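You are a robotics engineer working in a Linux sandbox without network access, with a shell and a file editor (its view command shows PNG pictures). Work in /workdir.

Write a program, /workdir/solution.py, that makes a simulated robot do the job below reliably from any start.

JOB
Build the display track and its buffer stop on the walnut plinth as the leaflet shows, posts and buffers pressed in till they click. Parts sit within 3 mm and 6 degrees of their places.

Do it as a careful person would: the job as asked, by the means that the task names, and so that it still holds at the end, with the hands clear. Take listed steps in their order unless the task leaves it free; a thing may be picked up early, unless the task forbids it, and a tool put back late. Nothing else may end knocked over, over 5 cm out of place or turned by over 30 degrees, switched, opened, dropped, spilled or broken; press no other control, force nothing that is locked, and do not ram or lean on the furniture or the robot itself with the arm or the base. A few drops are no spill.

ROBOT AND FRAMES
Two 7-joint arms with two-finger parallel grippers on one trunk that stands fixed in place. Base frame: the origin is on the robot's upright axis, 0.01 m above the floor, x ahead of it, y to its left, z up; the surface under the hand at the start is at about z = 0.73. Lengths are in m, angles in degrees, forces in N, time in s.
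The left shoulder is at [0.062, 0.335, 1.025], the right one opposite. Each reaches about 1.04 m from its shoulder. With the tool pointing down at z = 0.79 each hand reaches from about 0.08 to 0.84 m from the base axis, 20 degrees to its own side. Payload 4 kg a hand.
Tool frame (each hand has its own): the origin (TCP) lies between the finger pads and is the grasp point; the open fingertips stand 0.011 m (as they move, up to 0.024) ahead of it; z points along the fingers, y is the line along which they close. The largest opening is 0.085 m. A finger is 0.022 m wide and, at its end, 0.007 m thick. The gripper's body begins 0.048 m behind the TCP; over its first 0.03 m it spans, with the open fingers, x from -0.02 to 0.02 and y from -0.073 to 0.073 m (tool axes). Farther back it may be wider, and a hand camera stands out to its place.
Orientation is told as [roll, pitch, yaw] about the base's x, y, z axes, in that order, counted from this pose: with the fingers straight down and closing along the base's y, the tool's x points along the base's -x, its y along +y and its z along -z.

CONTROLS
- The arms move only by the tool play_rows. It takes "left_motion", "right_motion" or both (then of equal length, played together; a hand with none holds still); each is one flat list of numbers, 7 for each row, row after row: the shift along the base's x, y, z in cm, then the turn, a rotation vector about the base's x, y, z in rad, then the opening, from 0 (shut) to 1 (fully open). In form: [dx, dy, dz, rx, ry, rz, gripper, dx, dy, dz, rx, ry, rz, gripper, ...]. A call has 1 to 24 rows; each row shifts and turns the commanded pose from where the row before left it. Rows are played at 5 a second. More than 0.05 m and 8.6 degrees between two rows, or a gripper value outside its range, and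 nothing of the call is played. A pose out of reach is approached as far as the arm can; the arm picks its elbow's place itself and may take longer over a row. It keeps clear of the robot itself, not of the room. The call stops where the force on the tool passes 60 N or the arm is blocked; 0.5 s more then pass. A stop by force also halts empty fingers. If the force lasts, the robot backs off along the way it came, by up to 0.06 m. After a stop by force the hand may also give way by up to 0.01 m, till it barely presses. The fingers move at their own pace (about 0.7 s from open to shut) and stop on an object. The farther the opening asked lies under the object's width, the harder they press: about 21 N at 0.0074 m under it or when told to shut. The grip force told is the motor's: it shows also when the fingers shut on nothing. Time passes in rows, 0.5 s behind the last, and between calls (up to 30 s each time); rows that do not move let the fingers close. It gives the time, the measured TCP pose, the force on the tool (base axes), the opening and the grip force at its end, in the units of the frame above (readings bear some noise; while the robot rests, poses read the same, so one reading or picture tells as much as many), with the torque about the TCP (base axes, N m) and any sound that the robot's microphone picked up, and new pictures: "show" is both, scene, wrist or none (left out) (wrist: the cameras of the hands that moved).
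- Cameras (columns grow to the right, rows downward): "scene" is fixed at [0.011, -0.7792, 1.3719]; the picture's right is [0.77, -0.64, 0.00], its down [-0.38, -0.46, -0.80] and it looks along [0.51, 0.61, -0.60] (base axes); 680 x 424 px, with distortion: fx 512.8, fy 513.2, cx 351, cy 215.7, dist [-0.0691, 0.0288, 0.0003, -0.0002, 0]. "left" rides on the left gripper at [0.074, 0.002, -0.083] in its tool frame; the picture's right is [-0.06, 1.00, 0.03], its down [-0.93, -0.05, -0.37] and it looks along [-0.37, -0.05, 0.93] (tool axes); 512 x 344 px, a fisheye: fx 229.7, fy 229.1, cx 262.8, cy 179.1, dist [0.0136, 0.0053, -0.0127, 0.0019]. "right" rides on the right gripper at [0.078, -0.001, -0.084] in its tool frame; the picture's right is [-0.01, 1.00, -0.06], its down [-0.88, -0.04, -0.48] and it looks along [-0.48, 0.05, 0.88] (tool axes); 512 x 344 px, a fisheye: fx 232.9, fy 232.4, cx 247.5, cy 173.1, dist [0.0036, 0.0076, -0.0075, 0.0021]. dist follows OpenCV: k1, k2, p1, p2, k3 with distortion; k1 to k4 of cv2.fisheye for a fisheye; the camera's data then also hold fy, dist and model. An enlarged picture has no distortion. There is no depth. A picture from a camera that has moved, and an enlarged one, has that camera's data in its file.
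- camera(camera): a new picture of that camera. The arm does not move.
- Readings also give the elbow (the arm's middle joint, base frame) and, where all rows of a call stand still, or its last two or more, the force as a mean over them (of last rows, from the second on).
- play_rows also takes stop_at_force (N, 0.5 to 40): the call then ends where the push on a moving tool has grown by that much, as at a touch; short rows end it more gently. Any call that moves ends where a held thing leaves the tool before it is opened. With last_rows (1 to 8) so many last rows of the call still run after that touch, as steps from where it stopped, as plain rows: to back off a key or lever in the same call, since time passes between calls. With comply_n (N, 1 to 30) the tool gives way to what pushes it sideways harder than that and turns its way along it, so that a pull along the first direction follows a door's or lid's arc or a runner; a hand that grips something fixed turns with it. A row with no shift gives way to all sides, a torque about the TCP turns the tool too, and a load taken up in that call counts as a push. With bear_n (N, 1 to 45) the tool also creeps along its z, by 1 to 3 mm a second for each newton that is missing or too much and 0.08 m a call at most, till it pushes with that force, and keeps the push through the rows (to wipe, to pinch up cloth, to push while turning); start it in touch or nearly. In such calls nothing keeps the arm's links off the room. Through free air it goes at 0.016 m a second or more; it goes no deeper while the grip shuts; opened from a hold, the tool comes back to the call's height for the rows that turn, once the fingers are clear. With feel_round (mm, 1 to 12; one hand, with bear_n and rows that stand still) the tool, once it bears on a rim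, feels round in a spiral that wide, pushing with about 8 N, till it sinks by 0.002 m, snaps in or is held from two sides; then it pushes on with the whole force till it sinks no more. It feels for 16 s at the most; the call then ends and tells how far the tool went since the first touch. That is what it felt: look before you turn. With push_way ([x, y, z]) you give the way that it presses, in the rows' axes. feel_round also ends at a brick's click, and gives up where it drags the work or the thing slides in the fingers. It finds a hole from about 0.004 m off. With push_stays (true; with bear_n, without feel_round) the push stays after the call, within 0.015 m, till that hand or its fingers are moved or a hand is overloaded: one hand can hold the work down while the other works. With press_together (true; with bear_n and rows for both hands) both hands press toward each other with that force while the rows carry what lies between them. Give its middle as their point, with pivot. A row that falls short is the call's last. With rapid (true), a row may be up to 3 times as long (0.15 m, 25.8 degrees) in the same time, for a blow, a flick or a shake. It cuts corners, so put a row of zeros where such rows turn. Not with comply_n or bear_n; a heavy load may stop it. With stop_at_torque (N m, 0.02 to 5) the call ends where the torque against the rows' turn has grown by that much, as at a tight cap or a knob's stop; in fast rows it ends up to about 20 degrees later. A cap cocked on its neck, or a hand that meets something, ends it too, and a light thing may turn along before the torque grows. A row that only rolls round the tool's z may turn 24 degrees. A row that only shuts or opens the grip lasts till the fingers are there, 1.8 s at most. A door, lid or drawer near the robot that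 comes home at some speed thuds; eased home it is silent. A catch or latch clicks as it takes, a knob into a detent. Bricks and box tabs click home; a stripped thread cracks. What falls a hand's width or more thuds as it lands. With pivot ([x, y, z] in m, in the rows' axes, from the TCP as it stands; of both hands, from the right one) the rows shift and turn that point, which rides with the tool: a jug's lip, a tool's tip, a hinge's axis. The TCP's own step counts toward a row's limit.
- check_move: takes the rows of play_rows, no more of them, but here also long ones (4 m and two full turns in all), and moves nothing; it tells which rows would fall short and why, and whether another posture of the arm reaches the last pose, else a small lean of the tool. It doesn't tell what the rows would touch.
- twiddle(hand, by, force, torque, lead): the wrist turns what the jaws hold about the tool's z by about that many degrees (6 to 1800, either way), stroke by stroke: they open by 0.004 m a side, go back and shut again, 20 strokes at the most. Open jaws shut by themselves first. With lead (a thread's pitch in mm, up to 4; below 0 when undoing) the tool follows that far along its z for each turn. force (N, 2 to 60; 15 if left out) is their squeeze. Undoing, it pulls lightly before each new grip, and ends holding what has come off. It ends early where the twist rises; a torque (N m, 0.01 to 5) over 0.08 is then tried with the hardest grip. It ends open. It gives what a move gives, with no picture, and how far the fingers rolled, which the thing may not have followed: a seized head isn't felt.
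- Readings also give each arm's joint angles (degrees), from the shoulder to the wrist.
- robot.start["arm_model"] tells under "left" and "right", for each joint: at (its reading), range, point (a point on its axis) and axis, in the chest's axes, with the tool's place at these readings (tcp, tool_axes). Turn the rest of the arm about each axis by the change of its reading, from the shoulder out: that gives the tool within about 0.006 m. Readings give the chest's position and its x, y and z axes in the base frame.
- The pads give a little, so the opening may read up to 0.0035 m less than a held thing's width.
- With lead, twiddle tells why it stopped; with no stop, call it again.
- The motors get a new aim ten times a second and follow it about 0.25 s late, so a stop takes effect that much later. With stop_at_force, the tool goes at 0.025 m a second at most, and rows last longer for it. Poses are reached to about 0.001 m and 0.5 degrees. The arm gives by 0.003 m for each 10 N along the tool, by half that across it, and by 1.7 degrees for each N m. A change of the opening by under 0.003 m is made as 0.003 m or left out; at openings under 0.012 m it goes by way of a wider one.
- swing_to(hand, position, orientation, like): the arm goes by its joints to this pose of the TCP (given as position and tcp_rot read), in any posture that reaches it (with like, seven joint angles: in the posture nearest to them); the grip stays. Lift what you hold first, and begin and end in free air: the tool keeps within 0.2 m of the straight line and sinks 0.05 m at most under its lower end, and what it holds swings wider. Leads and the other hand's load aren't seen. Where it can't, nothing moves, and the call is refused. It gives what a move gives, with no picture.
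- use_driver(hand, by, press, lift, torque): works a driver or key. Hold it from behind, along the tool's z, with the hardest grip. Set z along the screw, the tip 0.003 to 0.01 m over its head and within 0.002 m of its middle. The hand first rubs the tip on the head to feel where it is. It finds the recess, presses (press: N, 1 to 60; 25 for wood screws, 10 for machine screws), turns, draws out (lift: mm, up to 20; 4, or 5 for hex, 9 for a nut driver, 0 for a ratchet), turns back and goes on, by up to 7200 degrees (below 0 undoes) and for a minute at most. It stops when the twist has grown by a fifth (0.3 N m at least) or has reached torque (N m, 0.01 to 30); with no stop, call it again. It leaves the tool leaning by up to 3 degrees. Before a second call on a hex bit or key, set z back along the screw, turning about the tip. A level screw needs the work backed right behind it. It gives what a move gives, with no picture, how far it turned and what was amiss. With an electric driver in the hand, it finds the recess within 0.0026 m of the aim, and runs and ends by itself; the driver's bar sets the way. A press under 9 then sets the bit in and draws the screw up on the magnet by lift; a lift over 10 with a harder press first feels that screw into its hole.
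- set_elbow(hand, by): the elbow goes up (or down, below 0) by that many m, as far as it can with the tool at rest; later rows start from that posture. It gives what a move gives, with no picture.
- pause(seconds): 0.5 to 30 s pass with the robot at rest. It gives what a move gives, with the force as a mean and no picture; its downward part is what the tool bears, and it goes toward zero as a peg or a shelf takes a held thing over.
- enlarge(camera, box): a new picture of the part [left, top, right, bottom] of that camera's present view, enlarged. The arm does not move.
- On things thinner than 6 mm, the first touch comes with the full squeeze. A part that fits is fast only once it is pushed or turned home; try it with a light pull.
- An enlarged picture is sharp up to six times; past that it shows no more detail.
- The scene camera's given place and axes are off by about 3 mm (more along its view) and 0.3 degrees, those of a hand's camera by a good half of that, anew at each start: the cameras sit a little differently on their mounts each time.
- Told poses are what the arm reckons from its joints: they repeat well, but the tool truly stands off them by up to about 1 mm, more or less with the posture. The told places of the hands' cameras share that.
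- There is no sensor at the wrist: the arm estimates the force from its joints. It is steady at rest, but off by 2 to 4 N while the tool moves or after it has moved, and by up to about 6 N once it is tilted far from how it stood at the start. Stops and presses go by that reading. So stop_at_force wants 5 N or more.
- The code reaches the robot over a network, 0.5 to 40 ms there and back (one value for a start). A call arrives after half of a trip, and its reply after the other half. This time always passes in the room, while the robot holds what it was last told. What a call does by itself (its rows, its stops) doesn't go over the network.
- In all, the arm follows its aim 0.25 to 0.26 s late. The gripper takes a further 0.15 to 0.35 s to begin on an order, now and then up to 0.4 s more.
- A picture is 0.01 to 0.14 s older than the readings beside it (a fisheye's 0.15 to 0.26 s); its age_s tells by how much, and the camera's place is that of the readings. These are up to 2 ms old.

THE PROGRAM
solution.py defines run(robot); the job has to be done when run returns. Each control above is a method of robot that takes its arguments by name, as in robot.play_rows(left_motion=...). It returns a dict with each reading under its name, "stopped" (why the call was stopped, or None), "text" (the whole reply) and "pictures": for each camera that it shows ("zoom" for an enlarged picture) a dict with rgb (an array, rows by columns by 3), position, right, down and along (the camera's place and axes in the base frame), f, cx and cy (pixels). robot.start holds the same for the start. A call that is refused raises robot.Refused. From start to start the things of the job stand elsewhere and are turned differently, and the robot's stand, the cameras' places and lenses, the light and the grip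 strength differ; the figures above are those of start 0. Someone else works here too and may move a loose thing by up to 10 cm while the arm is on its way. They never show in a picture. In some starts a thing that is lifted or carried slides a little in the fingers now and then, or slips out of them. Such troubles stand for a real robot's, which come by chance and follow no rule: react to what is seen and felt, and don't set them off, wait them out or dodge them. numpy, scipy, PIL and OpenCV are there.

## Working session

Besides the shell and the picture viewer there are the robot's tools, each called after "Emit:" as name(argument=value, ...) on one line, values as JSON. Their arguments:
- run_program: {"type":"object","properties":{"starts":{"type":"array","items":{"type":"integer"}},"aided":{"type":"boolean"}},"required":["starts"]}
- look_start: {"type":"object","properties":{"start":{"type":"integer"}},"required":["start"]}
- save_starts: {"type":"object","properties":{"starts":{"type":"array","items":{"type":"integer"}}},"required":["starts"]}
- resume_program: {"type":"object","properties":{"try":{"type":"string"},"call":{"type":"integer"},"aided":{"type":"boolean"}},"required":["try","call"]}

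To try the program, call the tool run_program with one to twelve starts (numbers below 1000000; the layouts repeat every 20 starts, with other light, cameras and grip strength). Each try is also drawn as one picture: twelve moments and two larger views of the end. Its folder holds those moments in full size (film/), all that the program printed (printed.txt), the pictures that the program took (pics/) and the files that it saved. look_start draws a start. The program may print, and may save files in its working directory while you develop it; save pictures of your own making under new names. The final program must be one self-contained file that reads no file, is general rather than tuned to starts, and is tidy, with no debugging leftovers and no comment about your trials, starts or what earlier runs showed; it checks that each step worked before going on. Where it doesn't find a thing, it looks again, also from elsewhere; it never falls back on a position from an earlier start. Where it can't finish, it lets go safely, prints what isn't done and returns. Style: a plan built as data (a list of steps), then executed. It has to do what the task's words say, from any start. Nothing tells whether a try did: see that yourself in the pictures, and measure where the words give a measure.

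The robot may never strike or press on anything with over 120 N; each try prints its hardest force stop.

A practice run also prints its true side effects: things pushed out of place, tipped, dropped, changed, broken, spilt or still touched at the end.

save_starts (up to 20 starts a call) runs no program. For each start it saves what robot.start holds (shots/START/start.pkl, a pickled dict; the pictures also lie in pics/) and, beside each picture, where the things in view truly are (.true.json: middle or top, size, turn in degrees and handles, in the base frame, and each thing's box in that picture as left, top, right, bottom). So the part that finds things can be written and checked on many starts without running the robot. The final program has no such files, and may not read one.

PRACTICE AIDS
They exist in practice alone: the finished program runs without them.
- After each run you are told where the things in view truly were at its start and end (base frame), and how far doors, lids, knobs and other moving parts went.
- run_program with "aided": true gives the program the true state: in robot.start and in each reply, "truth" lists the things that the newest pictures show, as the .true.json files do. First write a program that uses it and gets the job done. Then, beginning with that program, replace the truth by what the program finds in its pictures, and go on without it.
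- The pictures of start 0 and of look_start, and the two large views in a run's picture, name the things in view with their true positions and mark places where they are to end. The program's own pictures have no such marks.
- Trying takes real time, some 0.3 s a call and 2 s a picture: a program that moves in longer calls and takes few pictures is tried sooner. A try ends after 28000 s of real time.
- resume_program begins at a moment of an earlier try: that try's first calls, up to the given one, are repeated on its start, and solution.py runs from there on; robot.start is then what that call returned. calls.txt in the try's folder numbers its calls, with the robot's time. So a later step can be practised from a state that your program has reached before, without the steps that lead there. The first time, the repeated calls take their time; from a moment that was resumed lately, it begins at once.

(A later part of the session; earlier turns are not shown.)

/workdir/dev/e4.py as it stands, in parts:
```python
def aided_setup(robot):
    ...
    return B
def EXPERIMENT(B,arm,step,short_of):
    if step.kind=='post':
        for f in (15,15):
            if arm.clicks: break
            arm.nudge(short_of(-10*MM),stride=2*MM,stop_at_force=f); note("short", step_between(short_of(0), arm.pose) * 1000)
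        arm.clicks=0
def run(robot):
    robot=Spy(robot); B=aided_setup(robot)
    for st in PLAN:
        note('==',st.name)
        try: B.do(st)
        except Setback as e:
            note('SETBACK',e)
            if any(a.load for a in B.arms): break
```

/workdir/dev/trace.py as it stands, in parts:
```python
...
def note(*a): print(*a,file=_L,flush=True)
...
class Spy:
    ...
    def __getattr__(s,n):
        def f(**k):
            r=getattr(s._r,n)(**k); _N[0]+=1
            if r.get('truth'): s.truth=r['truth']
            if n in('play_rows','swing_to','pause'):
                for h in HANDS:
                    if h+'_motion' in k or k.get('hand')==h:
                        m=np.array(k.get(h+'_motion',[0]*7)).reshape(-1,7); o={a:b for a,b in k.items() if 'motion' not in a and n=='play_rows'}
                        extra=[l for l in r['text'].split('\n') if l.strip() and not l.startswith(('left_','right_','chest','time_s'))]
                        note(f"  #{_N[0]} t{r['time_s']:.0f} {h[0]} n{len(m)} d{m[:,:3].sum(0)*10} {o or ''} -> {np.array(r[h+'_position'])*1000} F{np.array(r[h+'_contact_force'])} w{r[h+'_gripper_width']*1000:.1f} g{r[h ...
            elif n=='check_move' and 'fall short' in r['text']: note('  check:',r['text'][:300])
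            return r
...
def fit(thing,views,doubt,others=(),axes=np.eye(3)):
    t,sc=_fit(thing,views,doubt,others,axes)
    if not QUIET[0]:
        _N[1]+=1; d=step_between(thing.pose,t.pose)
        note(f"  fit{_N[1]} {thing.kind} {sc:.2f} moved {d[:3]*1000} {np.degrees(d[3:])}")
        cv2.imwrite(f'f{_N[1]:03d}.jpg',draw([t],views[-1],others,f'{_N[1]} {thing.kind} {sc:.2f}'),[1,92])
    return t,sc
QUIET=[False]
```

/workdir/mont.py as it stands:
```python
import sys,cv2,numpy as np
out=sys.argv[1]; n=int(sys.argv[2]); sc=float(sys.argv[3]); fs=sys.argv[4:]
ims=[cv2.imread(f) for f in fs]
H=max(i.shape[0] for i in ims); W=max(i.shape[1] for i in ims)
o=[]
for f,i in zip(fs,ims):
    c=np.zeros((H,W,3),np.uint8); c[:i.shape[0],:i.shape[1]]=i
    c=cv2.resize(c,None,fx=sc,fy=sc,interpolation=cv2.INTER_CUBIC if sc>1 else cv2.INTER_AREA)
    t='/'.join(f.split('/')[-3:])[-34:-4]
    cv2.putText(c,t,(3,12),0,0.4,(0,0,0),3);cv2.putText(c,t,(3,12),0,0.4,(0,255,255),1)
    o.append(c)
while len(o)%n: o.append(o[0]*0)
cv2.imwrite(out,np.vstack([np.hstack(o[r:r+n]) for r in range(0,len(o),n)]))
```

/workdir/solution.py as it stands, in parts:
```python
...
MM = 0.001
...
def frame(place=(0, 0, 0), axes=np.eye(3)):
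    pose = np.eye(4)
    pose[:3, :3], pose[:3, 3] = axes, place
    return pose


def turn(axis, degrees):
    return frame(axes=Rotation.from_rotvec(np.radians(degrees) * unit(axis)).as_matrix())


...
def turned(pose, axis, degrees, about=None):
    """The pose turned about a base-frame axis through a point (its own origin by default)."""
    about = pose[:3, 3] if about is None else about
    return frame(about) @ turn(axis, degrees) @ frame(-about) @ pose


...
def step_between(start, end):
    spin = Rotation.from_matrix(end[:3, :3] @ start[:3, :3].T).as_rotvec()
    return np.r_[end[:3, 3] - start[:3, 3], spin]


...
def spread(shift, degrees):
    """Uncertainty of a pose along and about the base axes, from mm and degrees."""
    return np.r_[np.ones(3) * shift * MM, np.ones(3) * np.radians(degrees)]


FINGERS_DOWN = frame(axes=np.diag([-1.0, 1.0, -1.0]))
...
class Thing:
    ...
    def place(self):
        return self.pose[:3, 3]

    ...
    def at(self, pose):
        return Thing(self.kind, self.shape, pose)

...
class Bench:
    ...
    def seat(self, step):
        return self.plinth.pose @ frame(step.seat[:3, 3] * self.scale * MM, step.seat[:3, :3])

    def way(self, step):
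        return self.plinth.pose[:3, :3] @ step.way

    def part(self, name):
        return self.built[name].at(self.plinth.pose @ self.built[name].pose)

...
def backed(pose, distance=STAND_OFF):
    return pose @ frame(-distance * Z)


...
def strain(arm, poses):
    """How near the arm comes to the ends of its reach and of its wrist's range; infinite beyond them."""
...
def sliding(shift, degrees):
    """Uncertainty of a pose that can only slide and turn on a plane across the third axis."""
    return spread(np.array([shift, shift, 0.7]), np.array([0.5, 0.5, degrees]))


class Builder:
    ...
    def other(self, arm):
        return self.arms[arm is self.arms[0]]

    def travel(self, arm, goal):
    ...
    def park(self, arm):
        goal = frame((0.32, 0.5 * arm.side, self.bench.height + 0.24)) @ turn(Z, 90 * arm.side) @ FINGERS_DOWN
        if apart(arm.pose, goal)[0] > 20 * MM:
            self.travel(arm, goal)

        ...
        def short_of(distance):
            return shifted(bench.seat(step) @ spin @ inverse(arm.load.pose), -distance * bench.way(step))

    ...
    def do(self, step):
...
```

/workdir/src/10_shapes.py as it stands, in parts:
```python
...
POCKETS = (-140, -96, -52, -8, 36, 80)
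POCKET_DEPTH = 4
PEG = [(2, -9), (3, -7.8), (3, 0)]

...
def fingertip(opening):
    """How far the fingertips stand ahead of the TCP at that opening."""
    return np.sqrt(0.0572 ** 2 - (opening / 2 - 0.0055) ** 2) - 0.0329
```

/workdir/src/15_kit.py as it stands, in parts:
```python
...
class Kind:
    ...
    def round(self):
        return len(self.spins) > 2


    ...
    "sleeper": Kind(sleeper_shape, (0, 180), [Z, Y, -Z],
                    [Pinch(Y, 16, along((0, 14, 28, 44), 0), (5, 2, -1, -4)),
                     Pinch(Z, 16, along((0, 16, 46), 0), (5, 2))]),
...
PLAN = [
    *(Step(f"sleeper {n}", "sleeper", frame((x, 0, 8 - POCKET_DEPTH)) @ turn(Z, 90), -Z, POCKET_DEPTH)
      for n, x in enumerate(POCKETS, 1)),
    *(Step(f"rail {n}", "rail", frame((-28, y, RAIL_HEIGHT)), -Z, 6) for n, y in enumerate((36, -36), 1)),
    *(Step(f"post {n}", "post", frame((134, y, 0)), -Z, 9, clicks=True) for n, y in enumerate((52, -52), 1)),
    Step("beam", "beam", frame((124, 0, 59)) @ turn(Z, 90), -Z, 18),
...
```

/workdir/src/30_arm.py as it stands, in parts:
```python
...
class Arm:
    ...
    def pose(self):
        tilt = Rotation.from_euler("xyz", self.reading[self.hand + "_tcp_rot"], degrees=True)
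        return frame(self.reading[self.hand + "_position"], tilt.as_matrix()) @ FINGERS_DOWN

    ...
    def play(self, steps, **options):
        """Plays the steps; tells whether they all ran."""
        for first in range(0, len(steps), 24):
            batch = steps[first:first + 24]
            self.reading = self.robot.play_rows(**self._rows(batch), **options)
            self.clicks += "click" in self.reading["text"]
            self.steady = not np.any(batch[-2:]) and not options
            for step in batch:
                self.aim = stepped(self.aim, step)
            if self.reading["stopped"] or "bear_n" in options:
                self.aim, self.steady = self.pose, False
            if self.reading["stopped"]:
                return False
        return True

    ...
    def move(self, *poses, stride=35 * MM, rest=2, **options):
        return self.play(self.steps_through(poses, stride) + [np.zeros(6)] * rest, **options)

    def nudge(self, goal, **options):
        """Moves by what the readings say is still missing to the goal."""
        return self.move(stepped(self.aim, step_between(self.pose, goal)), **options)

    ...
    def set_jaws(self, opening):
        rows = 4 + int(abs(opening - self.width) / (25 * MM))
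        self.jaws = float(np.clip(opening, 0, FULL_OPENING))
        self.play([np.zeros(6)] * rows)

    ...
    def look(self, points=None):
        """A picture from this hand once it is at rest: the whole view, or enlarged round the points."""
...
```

View /workdir/runs/008_start1/film.png

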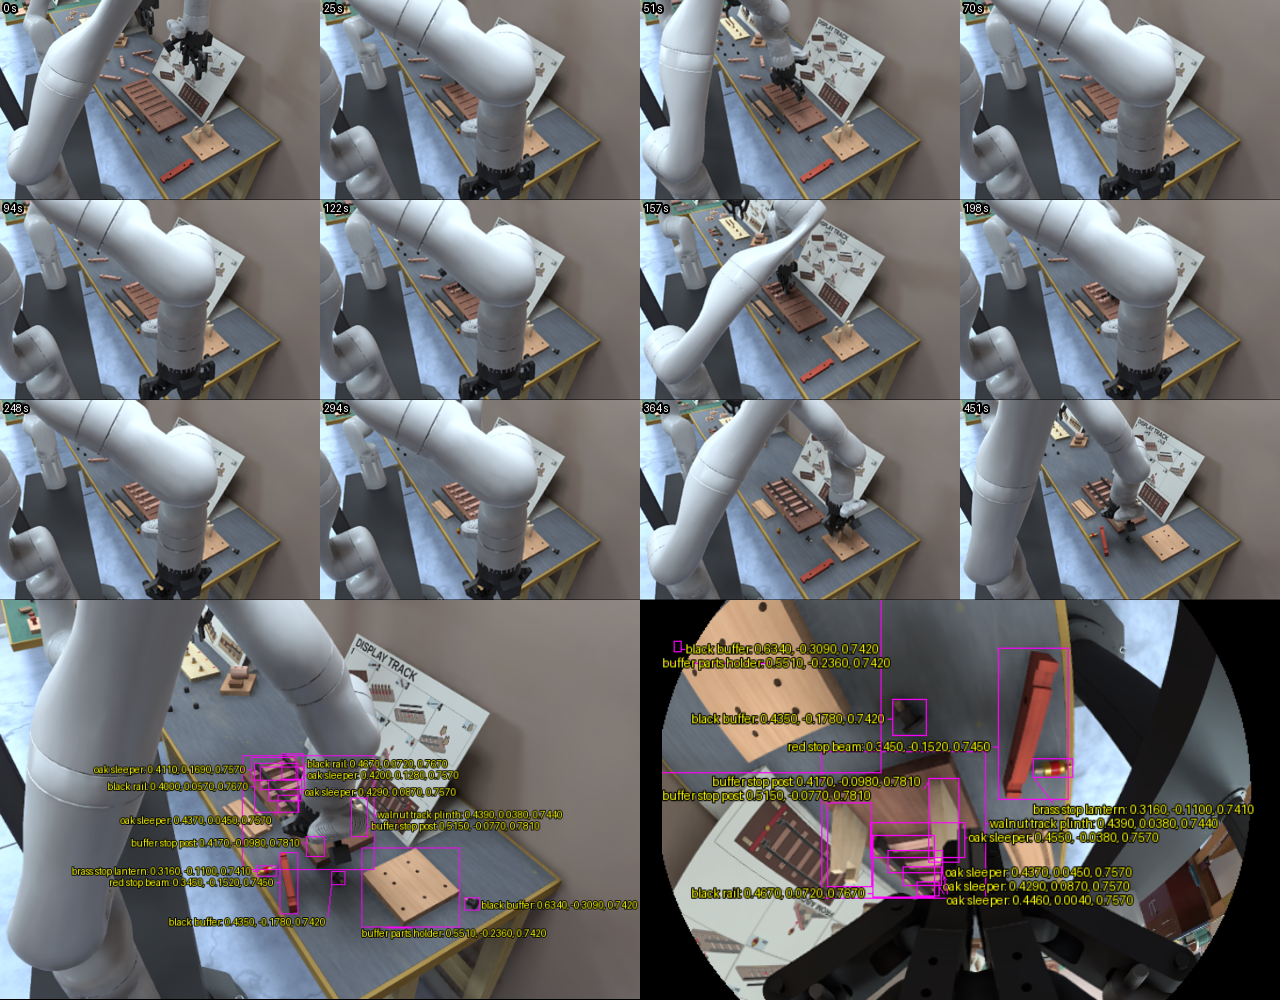

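```bash
cd /workdir && sed -n '/== sleeper 2/,/== sleeper 3/p;/== post 1/,$p' runs/008_start1/trace.txt | cut -c1-330
```

```text
== sleeper 2
  #69 t88 l n4 d[0. 0. 0.]  -> [410.3 169.9 823.9] F[-0.7  0.6 -0.2] w29.2 g0.0 J7 108.3 | left joints allow a turn about the tool's z of: [100.0, -360.0]
  #71 t94 l n24 d[ 52.84 267.48  25.34]  -> [463.3 437.3 849.6] F[-1.6  0.3 -2.5] w29.2 g0.1 J7 28.1 | left joints allow a turn about the tool's z of: [210.0, -270.0]
  #72 t96 l n7 d[ 59.79  25.47 -40.  ]  -> [522.9 462.1 809. ] F[-1.9 -0.2 -0.8] w29.2 g0.1 J7 17.5 | left joints allow a turn about the tool's z of: [210.0, -240.0]
  fit16 sleeper 0.88 moved [-0.59 -0.34 -0.15] [-0.01 -0.05 -0.49]
  #74 t98 l n3 d[ -0.53   0.56 -19.82]  -> [522.7 462.8 788.8] F[-2.5 -1.  -1.6] w29.2 g0.0 J7 18.1 | left joints allow a turn about the tool's z of: [210.0, -240.0]
  #75 t99 l n3 d[ -0.31  -0.14 -24.62] {'stop_at_force': 8} -> [522.1 462.6 765.2] F[-2.5 -0.2 -1.4] w29.2 g0.2 J7 18.1 | left joints allow a turn about the tool's z of: [210.0, -250.0]
  #76 t102 l n5 d[0. 0. 0.]  -> [522.2 462.7 765.2] F[-1.3 -1.3 -1. ] w15.1 g70.9 J7 18.5 | left joints allow a turn about the tool's z of: [210.0, -250.0]
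  #77 t104 l n8 d[ 0.  0. 45.]  -> [522.4 462.7 809.9] F[-2.  -2.2 -1.6] w15.1 g70.6 J7 18.4 | left joints allow a turn about the tool's z of: [210.0, -240.0]
  fit17 sleeper 0.85 moved [-0.05  0.24 -0.2 ] [0.02 0.42 0.06]
  #80 t109 l n24 d[-143.29 -306.24   40.  ]  -> [379.5 155.6 850. ] F[-2.6 -1.8 -0.6] w15.1 g71.0 J7 94.6 | left joints allow a turn about the tool's z of: [120.0, -360.0]
  #81 t111 l n7 d[ 41.11 -29.17 -20.51]  -> [420.9 126.7 828.9] F[-1.2  1.1 -0.4] w15.1 g70.6 J7 104.7 | left joints allow a turn about the tool's z of: [100.0, -360.0]
  #82 t112 l n2 d[0. 0. 0.]  -> [420.8 126.7 829.1] F[-1.2  1.1 -0.4] w15.1 g70.2 J7 104.7 | left joints allow a turn about the tool's z of: [100.0, -360.0]
  fit18 sleeper 0.78 moved [-0.22  0.1  -0.13] [-0.01  0.15  0.03]
  fit19 work 0.80 moved [-0.13  0.24 -0.12] [-0.28 -0.11 -0.  ]
  #84 t114 l n5 d[ -0.86   1.65 -35.18]  -> [419.5 128.8 794.3] F[-2.2  0.2  0.7] w15.1 g70.6 J7 101.9 | left joints allow a turn about the tool's z of: [100.0, -360.0]
  #85 t115 l n3 d[ 0.46 -0.47 -4.38]  -> [420.8 128.1 789.5] F[-3.  -0.6 -0.9] w15.1 g70.8 J7 100.6 | left joints allow a turn about the tool's z of: [100.0, -360.0]
  fit20 sleeper 0.83 moved [-0.29 -0.12 -0.13] [ 0.02 -0.08 -0.04]
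  fit21 work 0.78 moved [ 0.18 -0.09  0.24] [-0.04 -0.24  0.07]
  #87 t116 l n3 d[-0.59  0.26 -1.35]  -> [419.8 128.7 788.4] F[-1.   2.1 -1. ] w15.1 g70.6 J7 100.5 | left joints allow a turn about the tool's z of: [100.0, -360.0]
lined [-0.41  0.34  0.25 -3.23  0.01  4.37]
  #88 t117 l n3 d[ 0.42 -0.35 -1.75]  -> [420.8 128.3 786.4] F[ 0.3 -0.5 -1.4] w15.1 g70.5 J7 100.8 | left joints allow a turn about the tool's z of: [100.0, -360.0]
lined [ 0.58 -0.05 -0.25 -3.23  0.02 -4.36]
  #89 t118 l n3 d[-0.57  0.04 -0.75]  -> [419.5 128.3 785.9] F[-2.2 -1.  -1.2] w15.1 g70.6 J7 100.3 | left joints allow a turn about the tool's z of: [100.0, -360.0]
lined [-0.73 -0.04  0.25  5.3   1.86  0.9 ]
  #90 t120 l n7 d[ 0.79 -0.   -8.59] {'stop_at_force': 7} -> [420.4 127.6 779.5] F[-1.8 -1.5  2.6] w15.1 g70.7 J7 99.7 | left joints allow a turn about the tool's z of: [100.0, -360.0]
short [ 0.13 -0.71 -0.81  5.3   1.85 -0.85]
  #91 t122 l n4 d[0. 0. 0.]  -> [420.3 127.6 779.5] F[-1.8 -1.8 -0.8] w22.4 g0.2 J7 99.7 | left joints allow a turn about the tool's z of: [100.0, -360.0]
  #92 t124 l n6 d[-0.19 -0.07 45.  ]  -> [420.9 128.5 822.7] F[-1.6 -0.9 -1.7] w22.4 g0.0 J7 103.7 | left joints allow a turn about the tool's z of: [100.0, -360.0]
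  fit22 sleeper 0.89 moved [-0.19 -0.56 -0.3 ] [ 0.32  0.55 -0.04]
seen [-0.3 -0.5 -0.3] [ 0.43  0.47 -0.04]
== sleeper 3
== post 1
  #248 t352 l n24 d[-73.67 408.87 128.17]  -> [325.1 465.  962. ] F[-2.6 -0.9  0.1] w14.8 g0.0 J7 103.3 | left joints allow a turn about the tool's z of: [70.0, -280.0]
  #249 t354 l n4 d[-6.14 34.07 10.68]  -> [318.6 499.2 972.5] F[-0.7 -1.1 -0.5] w14.8 g0.1 J7 124.2 | left joints allow a turn about the tool's z of: [50.0, -300.0]
  #250 t355 r n4 d[0. 0. 0.]  -> [ 319.9 -500.5  973.4] F[-0.5 -1.3 -0.3] w25.2 g0.0 J7 115.3 | right joints allow a turn about the tool's z of: [300.0, -130.0]
  #252 t360 r n24 d[ 200.37  283.11 -123.99]  -> [ 520.1 -217.1  849. ] F[-0.4  0.3 -0.8] w25.2 g0.1 J7 -95.6 | right joints allow a turn about the tool's z of: [140.0, -320.0]
  #253 t361 r n1 d[0. 0. 0.]  -> [ 520.  -217.4  849.3] F[-0.5  0.1 -0.9] w25.2 g0.2 J7 -95.5 | right joints allow a turn about the tool's z of: [140.0, -320.0]
  fit65 post 0.75 moved [-0.02 -0.11 -0.25] [ 0.23  0.02 -0.3 ]
  #255 t362 r n3 d[  0.37   0.09 -19.89]  -> [ 520.4 -217.6  829.5] F[ 0.   0.2 -0.5] w25.2 g0.1 J7 -95.1 | right joints allow a turn about the tool's z of: [140.0, -320.0]
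  #256 t364 r n3 d[ -0.04   0.39 -25.09] {'stop_at_force': 8} -> [ 520.6 -217.   804.3] F[-0.1  1.  -0.1] w25.2 g0.1 J7 -96.5 | right joints allow a turn about the tool's z of: [130.0, -320.0]
  #257 t366 r n5 d[0. 0. 0.]  -> [ 520.7 -217.1  804.3] F[-0.1  0.8  0. ] w11.6 g70.8 J7 -96.5 | right joints allow a turn about the tool's z of: [130.0, -320.0]
  #258 t369 r n8 d[ 0.  0. 45.]  -> [ 520.8 -217.   849.5] F[-0.4  0.5 -0.8] w11.6 g70.8 J7 -95.9 | right joints allow a turn about the tool's z of: [140.0, -320.0]
  fit66 post 0.68 moved [ 0.14  0.14 -0.03] [-0.09 -0.22  0.01]
  #261 t374 r n24 d[ -6.84 135.28  11.35]  -> [512.7 -82.  861.3] F[ 0.1 -0.9 -1.5] w11.6 g70.4 J7 34.9 | right joints allow a turn about the tool's z of: [290.0, -160.0]
  #262 t375 r n3 d[-0.29  5.64  0.47]  -> [512.8 -77.1 862.2] F[-0.4  0.1 -1.5] w11.6 g70.5 J7 40.9 | right joints allow a turn about the tool's z of: [290.0, -150.0]
  #263 t376 r n2 d[0. 0. 0.]  -> [512.8 -77.1 862.3] F[-0.5  0.1 -1.4] w11.6 g70.4 J7 40.9 | right joints allow a turn about the tool's z of: [290.0, -150.0]
  fit67 post 0.83 moved [-0.3   0.24 -0.16] [0.42 0.11 0.06]
  fit68 work 0.82 moved [ 0.26 -0.25  0.21] [0.07 0.05 0.01]
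  #265 t378 r n5 d[  1.3    1.44 -35.65]  -> [513.7 -75.8 825.9] F[-1.1  0.  -1.1] w11.6 g71.5 J7 39.3 | right joints allow a turn about the tool's z of: [290.0, -150.0]
  #266 t379 r n3 d[ 0.4   0.15 -3.25]  -> [515.2 -75.2 823.1] F[-0.7 -0.1 -1.5] w11.6 g70.6 J7 39.3 | right joints allow a turn about the tool's z of: [290.0, -150.0]
  fit69 post 0.82 moved [-0.05 -0.09  0.39] [-0.37 -0.08  0.03]
  fit70 work 0.64 moved [0.   0.06 0.38] [-0.04 -0.11  0.03]
  #268 t380 r n3 d[-1.06 -0.56 -2.21]  -> [513.8 -75.9 821.1] F[-0.5  0.1 -0.2] w11.6 g70.5 J7 39.1 | right joints allow a turn about the tool's z of: [290.0, -150.0]
lined [-0.34 -0.14  0.21  1.17 -1.17  0.24]
  #269 t381 r n3 d[ 0.35  0.14 -1.71]  -> [513.9 -76.  818.8] F[-1.   0.4  0.1] w11.6 g70.9 J7 39.0 | right joints allow a turn about the tool's z of: [290.0, -150.0]
lined [-0.25 -0.24 -0.59  1.17 -1.17  0.24]
  #270 t382 r n3 d[ 0.25  0.24 -0.41]  -> [513.9 -76.  818.8] F[-1.   0.4  0.4] w11.6 g70.7 J7 39.0 | right joints allow a turn about the tool's z of: [290.0, -150.0]
lined [-0.25 -0.24  0.41  1.17 -1.17  0.24]
  #271 t385 r n9 d[  0.26   0.24 -13.56] {'stop_at_force': 7} -> [514.  -75.5 808.3] F[-1.4 -0.8  5.7] w11.6 g70.6 J7 38.6 | right joints allow a turn about the tool's z of: [290.0, -150.0] heard: snap
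short [-0.16  0.26  0.06 -0.54 -1.53  1.99]
  #272 t386 r n8 d[  0.17  -0.26 -10.06] {'stop_at_force': 15} -> [514.  -75.5 808. ] F[-1.3  0.   0.7] w11.6 g70.8 J7 38.8 | right joints allow a turn about the tool's z of: [290.0, -150.0] stopped in row 6 (right hand): the force on the tool changed by as much as was asked; the commanded pose now lies on the row's line, as far
short [-0.16  0.26 -0.24 -2.97  1.53  1.97]
  #273 t388 r n7 d[ 0.17 -0.26 -9.76] {'stop_at_force': 15} -> [514.  -75.5 808. ] F[-0.8  0.2  0.9] w11.6 g70.3 J7 38.8 | right joints allow a turn about the tool's z of: [290.0, -150.0] stopped in row 5 (right hand): the force on the tool changed by as much as was asked; the commanded pose now lies on the row's line, as far al
short [-0.16  0.26 -0.24 -2.97  1.53  1.97]
  #274 t390 r n4 d[0. 0. 0.]  -> [513.9 -75.6 808. ] F[-0.9 -0.2  0.1] w18.4 g0.0 J7 38.8 | right joints allow a turn about the tool's z of: [290.0, -150.0]
  #275 t392 r n6 d[-0.14  0.29 45.  ]  -> [514.1 -75.4 853.3] F[-0.9  0.6 -1.7] w18.4 g0.0 J7 41.3 | right joints allow a turn about the tool's z of: [290.0, -150.0]
  fit71 post 0.78 moved [-0.36  0.52  0.35] [ 0.39  0.09 -0.17]
seen [-0.58 -0.25  0.35] [-0.01  0.4  -0.17]
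== post 2
  #277 t394 r n4 d[0. 0. 0.]  -> [514.  -75.5 853. ] F[-1.3  0.6 -1.7] w25.2 g0.0 J7 41.3 | right joints allow a turn about the tool's z of: [290.0, -150.0]
  #279 t399 r n24 d[  49.99 -110.61   36.67]  -> [ 564.6 -186.6  890. ] F[-1.4 -0.4 -1.3] w25.2 g0.2 J7 -73.5 | right joints allow a turn about the tool's z of: [150.0, -290.0]
  #280 t402 r n9 d[  9.52 -21.07 -40.  ]  -> [ 573.7 -207.7  849.2] F[-0.5  0.2 -2.1] w25.2 g0.1 J7 -96.2 | right joints allow a turn about the tool's z of: [130.0, -310.0]
  fit72 post 0.76 moved [-0.08 -0.03 -0.33] [ 0.23 -0.01 -0.32]
  #282 t403 r n3 d[ -0.44   0.45 -19.88]  -> [ 573.7 -207.8  829.8] F[ 0.5  0.9 -0.6] w25.2 g0.0 J7 -95.8 | right joints allow a turn about the tool's z of: [130.0, -310.0]
  #283 t405 r n3 d[ -0.44   0.65 -25.48] {'stop_at_force': 8} -> [ 572.9 -206.9  803.8] F[-1.3 -0.5  0. ] w25.2 g0.0 J7 -96.0 | right joints allow a turn about the tool's z of: [130.0, -320.0]
  #284 t407 r n5 d[0. 0. 0.]  -> [ 572.9 -206.9  803.9] F[-1.  -0.6  0.2] w11.6 g70.3 J7 -96.0 | right joints allow a turn about the tool's z of: [130.0, -320.0]
  #285 t409 r n8 d[ 0.  0. 45.]  -> [ 572.9 -207.   849. ] F[-0.9  0.4 -1.4] w11.6 g71.3 J7 -96.5 | right joints allow a turn about the tool's z of: [130.0, -310.0]
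  fit73 post 0.69 moved [-0.37  0.08 -0.08] [-0.15 -0.32 -0.05]
  #288 t414 r n24 d[-150.1   104.69   11.91]  -> [ 422.2 -100.7  860.7] F[-0.4  0.6 -0.7] w11.6 g71.4 J7 26.0 | right joints allow a turn about the tool's z of: [300.0, -170.0]
  #289 t416 r n3 d[-6.25  4.36  0.5 ]  -> [415.5 -96.4 860.9] F[-0.3 -0.3 -0.8] w11.6 g70.6 J7 30.8 | right joints allow a turn about the tool's z of: [300.0, -170.0]
  #290 t416 r n2 d[0. 0. 0.]  -> [415.5 -96.5 860.9] F[-0.4 -0.3 -0.8] w11.6 g70.8 J7 30.8 | right joints allow a turn about the tool's z of: [300.0, -170.0]
  fit74 post 0.82 moved [-0.41 -0.   -0.15] [0.3  0.13 0.1 ]
  fit75 work 0.76 moved [-0.06 -0.26 -1.06] [-0.01 -0.07 -0.01]
  #292 t418 r n5 d[  0.76  -0.19 -35.11]  -> [416.1 -97.  826. ] F[-0.9  0.5 -2.4] w11.6 g70.8 J7 27.5 | right joints allow a turn about the tool's z of: [300.0, -170.0]
  #293 t419 r n3 d[ 0.17  0.31 -4.21]  -> [416.4 -97.1 821.8] F[-0.3  0.3 -0.1] w11.6 g70.0 J7 27.7 | right joints allow a turn about the tool's z of: [300.0, -170.0]
  fit76 post 0.84 moved [0.27 0.22 0.14] [ 0.06  0.   -0.05]
  fit77 work 0.70 moved [0.25 0.04 0.1 ] [-0.09 -0.01 -0.04]
  #295 t421 r n3 d[-0.26  0.41 -1.85]  -> [416.5 -96.2 820.4] F[-0.9 -1.2 -1.1] w11.6 g70.4 J7 27.1 | right joints allow a turn about the tool's z of: [300.0, -170.0]
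lined [ 0.36  0.49  0.45  1.07  0.67 -2.59]
  #296 t422 r n3 d[-0.36 -0.49 -1.95]  -> [416.  -97.  818.2] F[-1.  -0.2 -0.4] w11.6 g70.8 J7 26.9 | right joints allow a turn about the tool's z of: [300.0, -170.0]
lined [-0.14 -0.31 -0.25  1.07  0.67 -2.59]
  #297 t423 r n3 d[ 0.14  0.31 -0.75]  -> [416.5 -96.4 817.2] F[-1.2  0.4 -0.5] w11.6 g70.8 J7 27.2 | right joints allow a turn about the tool's z of: [300.0, -170.0]
lined [ 0.36  0.29 -0.25  1.07  0.67  6.14]
  #298 t424 r n9 d[ -0.32  -0.31 -12.9 ] {'stop_at_force': 7} -> [416.3 -96.4 815.3] F[-1.2 -0.1 -0.5] w11.6 g71.0 J7 26.9 | right joints allow a turn about the tool's z of: [300.0, -170.0] stopped in row 4 (right hand): the force on the tool changed by as much as was asked; the commanded pose now lies on the row's line, as far 
short [ 0.13  0.31  8.    1.44 -1.04  4.41]
  #299 t426 r n12 d[ -0.11  -0.32 -18.  ] {'stop_at_force': 15} -> [416.4 -96.5 813.7] F[-0.2  0.8 -5.2] w11.6 g70.9 J7 26.8 | right joints allow a turn about the tool's z of: [300.0, -170.0] stopped in row 5 (right hand): the force on the tool changed by as much as was asked; the commanded pose now lies on the row's line, as fa
short [ 0.23  0.21  6.4   1.44 -1.04  2.66]
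  #300 t428 r n11 d[ -0.21  -0.22 -16.4 ] {'stop_at_force': 15} -> [416.7 -96.5 807.8] F[-1.2  0.3 -1.2] w11.6 g70.4 J7 26.4 | right joints allow a turn about the tool's z of: [300.0, -170.0] heard: snap stopped in row 9 (right hand): the force on the tool changed by as much as was asked; the commanded pose now lies on the row's
short [ 0.53  0.21  0.5  -0.63  0.3  -0.85]
  #301 t430 r n4 d[0. 0. 0.]  -> [416.7 -96.5 807.8] F[-0.5  0.3 -1.1] w18.4 g0.1 J7 26.4 | right joints allow a turn about the tool's z of: [300.0, -170.0]
  #302 t431 r n6 d[-0.34  0.49 45.  ]  -> [415.6 -96.4 852.2] F[-1.3  0.3 -1.4] w18.4 g0.1 J7 30.5 | right joints allow a turn about the tool's z of: [300.0, -170.0]
  fit78 post 0.76 moved [0.04 1.13 0.63] [ 0.27  0.16 -0.03]
seen [-1.1   0.28  0.63] [-0.1   0.3  -0.03]
== beam
  #304 t436 r n4 d[0. 0. 0.]  -> [415.6 -96.4 852.1] F[-1.4  0.4 -1.6] w35.2 g0.0 J7 30.5 | right joints allow a turn about the tool's z of: [300.0, -170.0]
  #306 t440 r n17 d[ -24.79 -219.46  -47.05]  -> [ 390.4 -315.8  805. ] F[-1.3 -0.8  0. ] w35.2 g0.1 J7 -16.6 | right joints allow a turn about the tool's z of: [260.0, -240.0]
  fit79 beam 0.66 moved [-0.74 -0.22  0.09] [ 0.03 -0.1   0.06]
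  #308 t441 r n3 d[  0.36   0.05 -19.2 ]  -> [ 391.  -315.9  786.2] F[-1.1  0.7 -1.9] w35.2 g0.0 J7 -18.5 | right joints allow a turn about the tool's z of: [260.0, -240.0]
  #309 t443 r n3 d[ -0.2    0.17 -25.4 ] {'stop_at_force': 8} -> [ 390.7 -315.5  760.5] F[-0.1 -0.2 -0.7] w35.2 g0.1 J7 -20.8 | right joints allow a turn about the tool's z of: [260.0, -240.0]
  #310 t445 r n5 d[0. 0. 0.]  -> [ 390.7 -315.5  760.6] F[-0.4 -0.3 -0.3] w21.3 g70.8 J7 -20.8 | right joints allow a turn about the tool's z of: [260.0, -240.0]
  #311 t447 r n8 d[ 0.  0. 45.]  -> [ 390.9 -315.4  805.7] F[-0.9 -0.5 -1.5] w21.3 g70.6 J7 -16.3 | right joints allow a turn about the tool's z of: [260.0, -240.0]
  fit80 beam 0.67 moved [ 0.45  0.49 -0.02] [-0.01 -0.09 -0.05]
  #314 t452 r n24 d[  6.04 215.44  67.14]  -> [ 394.8 -165.7  864.6] F[-0.8  0.3 -1.5] w0.0 g53.1 J7 -80.4 | right joints allow a turn about the tool's z of: [120.0, -350.0] stopped in row 18 (right hand): the held thing left the tool; the commanded pose is now the measured one
SETBACK the right hand was stopped on its way
```

```bash
cd /workdir/runs/008_start1 && python3 ../../mont.py /tmp/m.png 4 0.9 f030.jpg f035.jpg f036.jpg f056.jpg f076.jpg f078.jpg f079.jpg f080.jpg
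```

```text
(no output)
```

View /tmp/m.png

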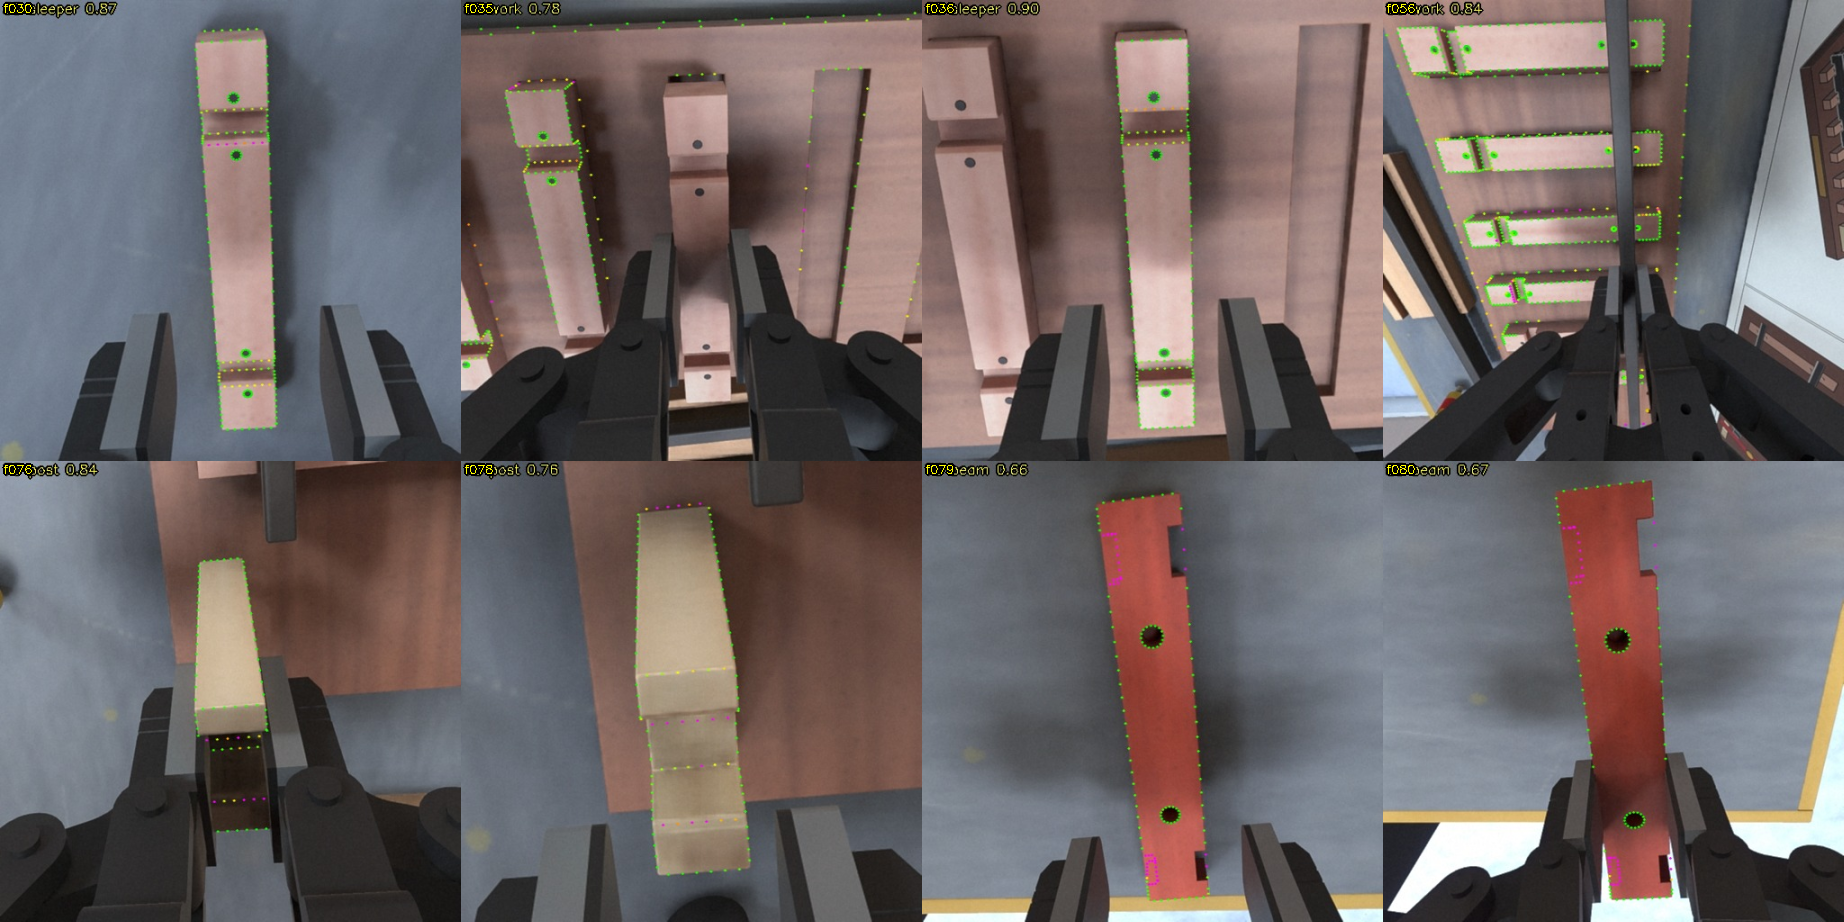

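```bash
cd /workdir
python3 - <<'E'
s=open('src/10_shapes.py').read().replace("POCKET_DEPTH = 4\n","POCKET_DEPTH = 4.7\n"); open('src/10_shapes.py','w').write(s)
s=open('src/15_kit.py').read().replace("(5, 2, -1, -4)","(5, 1, -2, -4)"); open('src/15_kit.py','w').write(s)
s=open('src/30_arm.py').read().replace('''"click" in self.reading["text"]''','''any(sound in self.reading["text"].partition("heard:")[2] for sound in ("snap", "click"))'''); open('src/30_arm.py','w').write(s)
s=open('dev/trace.py').read().replace("'chest','time_s'))]","'chest','time_s')) and 'joints allow' not in l]").replace("' '.join(extra)[:330]","' '.join(extra).replace('the force on the tool changed by as much as was asked; the commanded pose now lies on the row','FORCE')[:330]"); open('dev/trace.py','w').write(s)
s=open('dev/e4.py').read()
s=s[:s.index('def EXPERIMENT')]+'''def EXPERIMENT(B,arm,step,short_of):
    left=lambda:-step_between(short_of(0), arm.pose)[:3]@B.bench.way(step)
    if step.kind=='buffer': return
    if left()>1.5*MM or (step.clicks and not arm.clicks):
        arm.play([np.zeros(6)]*2,bear_n=30 if step.clicks else 8,feel_round=2,push_way=B.bench.way(step).tolist())
        note("short", step_between(short_of(0), arm.pose) * 1000)
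    arm.clicks=0
def orient(B,kind):
    b=B.bench
    for p in [p for p in b.loose if p.kind==kind]:
        a=B.arms[int(p.place[1]<b.plinth.place[1])]; B.park(B.other(a)); a.set_jaws(.06)
        B.travel(a,frame(p.place+[-.03,0,.12])@turn(Y,-15)@turn(Z,100*a.side)@FINGERS_DOWN); v=a.look(np.vstack([p.corners+d*.02 for d in (X,-X,Y,-Y)]))
        QUIET[0]=True
        r=[(fit(p.at(turned(p.pose,Z,k,p.middle)),[v],sliding(3,15)),k) for k in (range(0,360,30) if kind=='buffer' else (0,180))]
        QUIET[0]=False
        note([(k,round(x[1],2)) for x,k in r]); p.pose=fit(max(r,key=lambda x:x[0][1])[0][0],[v],sliding(1,2))[0].pose
def squeeze(B,st):
    b=B.bench; s=b.scale; a=B.arms[1]
    head=b.plinth.pose@frame(np.array([113,st.seat[1,3],59])*s*MM)
    for yaw in (0,180):
        tool=backed(head@turn(Z,90+yaw)@FINGERS_DOWN,fingertip(.035)-8*MM)
        if strain(a,[tool])<5: break
    a.set_jaws(.052); B.travel(a,backed(tool)); a.nudge(tool,stop_at_force=8,stride=15*MM); a.look(b.part(st.name).corners)
    a.set_jaws(.034); a.set_jaws(.028); a.set_jaws(0); a.look(b.part(st.name).corners); a.set_jaws(.052); a.move(backed(a.aim))
    fit(b.part(st.name),[a.look(b.part('beam').corners)],spread(2,2))
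def run(robot):
    robot=Spy(robot); B=aided_setup(robot)
    orient(B,'beam'); orient(B,'buffer')
    for st in PLAN[8:]:
        note('==',st.name)
        try:
            B.do(st)
            if st.kind=='buffer': squeeze(B,st)
        except Setback as e:
            note('SETBACK',e)
            if any(a.load for a in B.arms): break
'''
open('dev/e4.py','w').write(s)
E
cat src/*.py dev/trace.py dev/aid.py dev/e4.py > solution.py
```

```text
(no output)
```

Emit:
run_program(starts=[1,6,8,9], aided=true)

```text
start 1: the program crashed; ended at 49 s after 43 calls; force stops 0; side effects: none; picture: runs/009_start1/film.png
truly, at the start (base frame, m): walnut track plinth middle [0.439, 0.038, 0.744], turned -78.0 degrees; oak sleeper middle [0.538, 0.383, 0.742], turned 32.0 degrees; oak sleeper middle [0.309, 0.286, 0.742], turned -125.0 degrees; oak sleeper middle [0.279, 0.472, 0.742], turned 73.0 degrees; oak sleeper middle [0.396, 0.41, 0.742], turned -7.0 degrees; oak sleeper middle [0.523, 0.463, 0.742], turned 89.0 degrees; oak sleeper middle [0.455, 0.282, 0.742], turned 39.0 degrees; black rail middle [0.3, 0.04, 0.749], turned -73.0 degrees; black rail middle [0.334, 0.051, 0.749], turned -73.0 degrees; red stop beam middle [0.412, -0.31, 0.741], turned 15.0 degrees; brass stop lantern middle [0.339, -0.108, 0.752], turned -72.0 degrees; buffer stop post middle [0.52, -0.215, 0.777], turned 101.0 degrees; buffer stop post middle [0.573, -0.205, 0.777], turned 101.0 degrees; black buffer middle [0.435, -0.178, 0.742], turned -110.0 degrees; black buffer middle [0.634, -0.309, 0.742], turned 161.0 degrees; buffer parts holder middle [0.552, -0.236, 0.742], turned -79.0 degrees
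truly, at the end (base frame, m): walnut track plinth middle [0.439, 0.038, 0.744], turned -78.0 degrees; oak sleeper middle [0.538, 0.383, 0.742], turned 32.0 degrees; oak sleeper middle [0.309, 0.286, 0.742], turned -125.0 degrees; oak sleeper middle [0.279, 0.472, 0.742], turned 73.0 degrees; oak sleeper middle [0.396, 0.41, 0.742], turned -7.0 degrees; oak sleeper middle [0.523, 0.463, 0.742], turned 89.0 degrees; oak sleeper middle [0.455, 0.282, 0.742], turned 39.0 degrees; black rail middle [0.3, 0.04, 0.749], turned -73.0 degrees; black rail middle [0.334, 0.051, 0.749], turned -73.0 degrees; red stop beam middle [0.412, -0.31, 0.741], turned 15.0 degrees; brass stop lantern middle [0.339, -0.108, 0.752], turned -72.0 degrees; buffer stop post middle [0.52, -0.215, 0.777], turned 101.0 degrees; buffer stop post middle [0.573, -0.205, 0.777], turned 101.0 degrees; black buffer middle [0.435, -0.178, 0.742], turned -110.0 degrees; black buffer middle [0.634, -0.309, 0.742], turned 161.0 degrees; grooved rail holder middle [0.317, 0.046, 0.74], turned -73.0 degrees
Traceback (most recent call last):
  File "solution.py", line 1309, in run
    orient(B,'beam'); orient(B,'buffer')
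    ~~~~~~^^^^^^^^^^
  File "solution.py", line 1293, in orient
    B.travel(a,frame(p.place+[-.03,0,.12])@turn(Y,-15)@turn(Z,100*a.side)@FINGERS_DOWN); v=a.look(np.vstack([p.corners+d*.02 for d in (X,-X,Y,-Y)]))
    ~~~~~~~~^^^^^^^^^^^^^^^^^^^^^^^^^^^^^^^^^^^^^^^^^^^^^^^^^^^^^^^^^^^^^^^^^^^^^^^^^^^
  File "solution.py", line 1103, in travel
    raise Setback(f"the {arm.hand} hand has no free way")
<run_path>.Setback: the right hand has no free way

start 6: the program ran to its end; ended at 391 s after 254 calls; force stops 0; side effects: none; picture: runs/009_start6/film.png
truly, at the start (base frame, m): walnut track plinth middle [0.526, 0.06, 0.754], turned -86.0 degrees; oak sleeper middle [0.405, 0.326, 0.752], turned -87.0 degrees; oak sleeper middle [0.446, 0.259, 0.752], turned 77.0 degrees; oak sleeper middle [0.343, 0.422, 0.752], turned -178.0 degrees; oak sleeper middle [0.486, 0.537, 0.752], turned -75.0 degrees; oak sleeper middle [0.653, 0.383, 0.752], turned -81.0 degrees; oak sleeper middle [0.541, 0.403, 0.752], turned 19.0 degrees; black rail middle [0.309, 0.098, 0.753], turned 94.0 degrees; black rail middle [0.404, 0.085, 0.758], turned -76.0 degrees; red stop beam middle [0.386, -0.174, 0.751], turned -111.0 degrees; brass stop lantern middle [0.382, -0.074, 0.762], turned 97.0 degrees; buffer stop post middle [0.61, -0.189, 0.786], turned 67.0 degrees; buffer stop post middle [0.658, -0.209, 0.786], turned 67.0 degrees; black buffer middle [0.474, -0.229, 0.752], turned -11.0 degrees; black buffer middle [0.45, -0.308, 0.752], turned -162.0 degrees; grooved rail holder middle [0.387, 0.08, 0.75], turned -76.0 degrees
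truly, at the end (base frame, m): walnut track plinth middle [0.526, 0.058, 0.754], turned -86.0 degrees; oak sleeper middle [0.405, 0.326, 0.752], turned -87.0 degrees; oak sleeper middle [0.446, 0.259, 0.752], turned 77.0 degrees; oak sleeper middle [0.343, 0.422, 0.752], turned -178.0 degrees; oak sleeper middle [0.486, 0.537, 0.752], turned -75.0 degrees; oak sleeper middle [0.653, 0.383, 0.752], turned -81.0 degrees; oak sleeper middle [0.541, 0.403, 0.752], turned 19.0 degrees; black rail middle [0.309, 0.098, 0.753], turned 94.0 degrees; black rail middle [0.404, 0.085, 0.758], turned -76.0 degrees; red stop beam middle [0.535, -0.054, 0.82], turned -176.0 degrees; brass stop lantern middle [0.536, -0.054, 0.839], turned 5.0 degrees; buffer stop post middle [0.583, -0.062, 0.791], turned -86.0 degrees; buffer stop post middle [0.486, -0.068, 0.79], turned -86.0 degrees; black buffer middle [0.562, -0.042, 0.819], turned 17.0 degrees; black buffer middle [0.507, -0.046, 0.821], turned 170.0 degrees; display track leaflet middle [0.699, 0.106, 0.869], turned -86.0 degrees

start 8: the program ran to its end; ended at 360 s after 231 calls; force stops 0; side effects: none; picture: runs/009_start8/film.png
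truly, at the start (base frame, m): walnut track plinth middle [0.546, 0.114, 0.751], turned -86.0 degrees; oak sleeper middle [0.389, 0.294, 0.749], turned -52.0 degrees; oak sleeper middle [0.514, 0.459, 0.749], turned -179.0 degrees; oak sleeper middle [0.379, 0.529, 0.749], turned -35.0 degrees; oak sleeper middle [0.416, -0.258, 0.749], turned 38.0 degrees; oak sleeper middle [0.629, 0.463, 0.749], turned -131.0 degrees; oak sleeper middle [0.719, 0.378, 0.749], turned -103.0 degrees; black rail middle [0.367, 0.093, 0.756], turned -83.0 degrees; black rail middle [0.404, 0.098, 0.756], turned -83.0 degrees; red stop beam middle [0.446, 0.368, 0.748], turned -14.0 degrees; brass stop lantern middle [0.557, -0.105, 0.759], turned 161.0 degrees; buffer stop post middle [0.555, -0.18, 0.784], turned 67.0 degrees; buffer stop post middle [0.605, -0.201, 0.784], turned 67.0 degrees; black buffer middle [0.393, -0.134, 0.749], turned 78.0 degrees; black buffer middle [0.645, -0.271, 0.749], turned -124.0 degrees; grooved rail holder middle [0.385, 0.096, 0.747], turned -83.0 degrees
truly, at the end (base frame, m): walnut track plinth middle [0.547, 0.105, 0.751], turned -85.0 degrees; oak sleeper middle [0.389, 0.294, 0.749], turned -52.0 degrees; oak sleeper middle [0.514, 0.459, 0.749], turned -179.0 degrees; oak sleeper middle [0.379, 0.529, 0.749], turned -35.0 degrees; oak sleeper middle [0.416, -0.258, 0.749], turned 38.0 degrees; oak sleeper middle [0.629, 0.463, 0.749], turned -131.0 degrees; oak sleeper middle [0.719, 0.378, 0.749], turned -103.0 degrees; black rail middle [0.367, 0.093, 0.756], turned -83.0 degrees; black rail middle [0.404, 0.098, 0.756], turned -83.0 degrees; red stop beam middle [0.556, -0.013, 0.818], turned -174.0 degrees; brass stop lantern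 middle [0.554, -0.078, 0.758], turned -153.0 degrees; buffer stop post middle [0.607, -0.018, 0.789], turned -85.0 degrees; buffer stop post middle [0.507, -0.027, 0.788], turned -85.0 degrees; black buffer middle [0.526, 0.0, 0.817], turned 14.0 degrees; buffer parts holder middle [0.569, -0.216, 0.749], turned -113.0 degrees; display track leaflet middle [0.73, 0.081, 0.87], turned -88.0 degrees

start 9: the program crashed; ended at 67 s after 57 calls; force stops 0; side effects: none; picture: runs/009_start9/film.png
truly, at the start (base frame, m): walnut track plinth middle [0.54, -0.111, 0.749], turned -89.0 degrees; oak sleeper middle [0.463, 0.128, 0.747], turned -77.0 degrees; oak sleeper middle [0.49, 0.373, 0.747], turned 127.0 degrees; oak sleeper middle [0.415, 0.233, 0.747], turned -13.0 degrees; oak sleeper middle [0.415, -0.437, 0.747], turned 22.0 degrees; oak sleeper middle [0.651, 0.189, 0.747], turned -130.0 degrees; oak sleeper middle [0.62, 0.328, 0.747], turned -12.0 degrees; black rail middle [0.383, -0.072, 0.754], turned -84.0 degrees; black rail middle [0.422, -0.068, 0.754], turned -84.0 degrees; red stop beam middle [0.522, 0.203, 0.746], turned -179.0 degrees; brass stop lantern middle [0.413, -0.296, 0.758], turned 115.0 degrees; buffer stop post middle [0.485, -0.365, 0.784], turned 99.0 degrees; buffer stop post middle [0.541, -0.355, 0.784], turned 99.0 degrees; black buffer middle [0.598, -0.495, 0.747], turned 147.0 degrees; black buffer middle [0.375, -0.307, 0.747], turned 86.0 degrees; display track leaflet middle [0.731, -0.089, 0.869], turned -90.0 degrees
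truly, at the end (base frame, m): walnut track plinth middle [0.54, -0.111, 0.749], turned -89.0 degrees; oak sleeper middle [0.463, 0.128, 0.747], turned -77.0 degrees; oak sleeper middle [0.49, 0.373, 0.747], turned 127.0 degrees; oak sleeper middle [0.415, 0.233, 0.747], turned -13.0 degrees; oak sleeper middle [0.415, -0.437, 0.747], turned 22.0 degrees; oak sleeper middle [0.651, 0.189, 0.747], turned -130.0 degrees; oak sleeper middle [0.62, 0.328, 0.747], turned -12.0 degrees; black rail middle [0.383, -0.072, 0.754], turned -84.0 degrees; black rail middle [0.422, -0.068, 0.754], turned -84.0 degrees; red stop beam middle [0.522, 0.203, 0.746], turned -179.0 degrees; brass stop lantern middle [0.413, -0.296, 0.758], turned 115.0 degrees; buffer stop post middle [0.485, -0.365, 0.784], turned 99.0 degrees; buffer stop post middle [0.541, -0.355, 0.784], turned 99.0 degrees; black buffer middle [0.598, -0.495, 0.747], turned 147.0 degrees; black buffer middle [0.375, -0.307, 0.747], turned 86.0 degrees; buffer parts holder middle [0.518, -0.388, 0.747], turned -81.0 degrees
Traceback (most recent call last):
  File "solution.py", line 1309, in run
    orient(B,'beam'); orient(B,'buffer')
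                      ~~~~~~^^^^^^^^^^^^
  File "solution.py", line 1293, in orient
    B.travel(a,frame(p.place+[-.03,0,.12])@turn(Y,-15)@turn(Z,100*a.side)@FINGERS_DOWN); v=a.look(np.vstack([p.corners+d*.02 for d in (X,-X,Y,-Y)]))
    ~~~~~~~~^^^^^^^^^^^^^^^^^^^^^^^^^^^^^^^^^^^^^^^^^^^^^^^^^^^^^^^^^^^^^^^^^^^^^^^^^^^
  File "solution.py", line 1103, in travel
    raise Setback(f"the {arm.hand} hand has no free way")
<run_path>.Setback: the right hand has no free way
```

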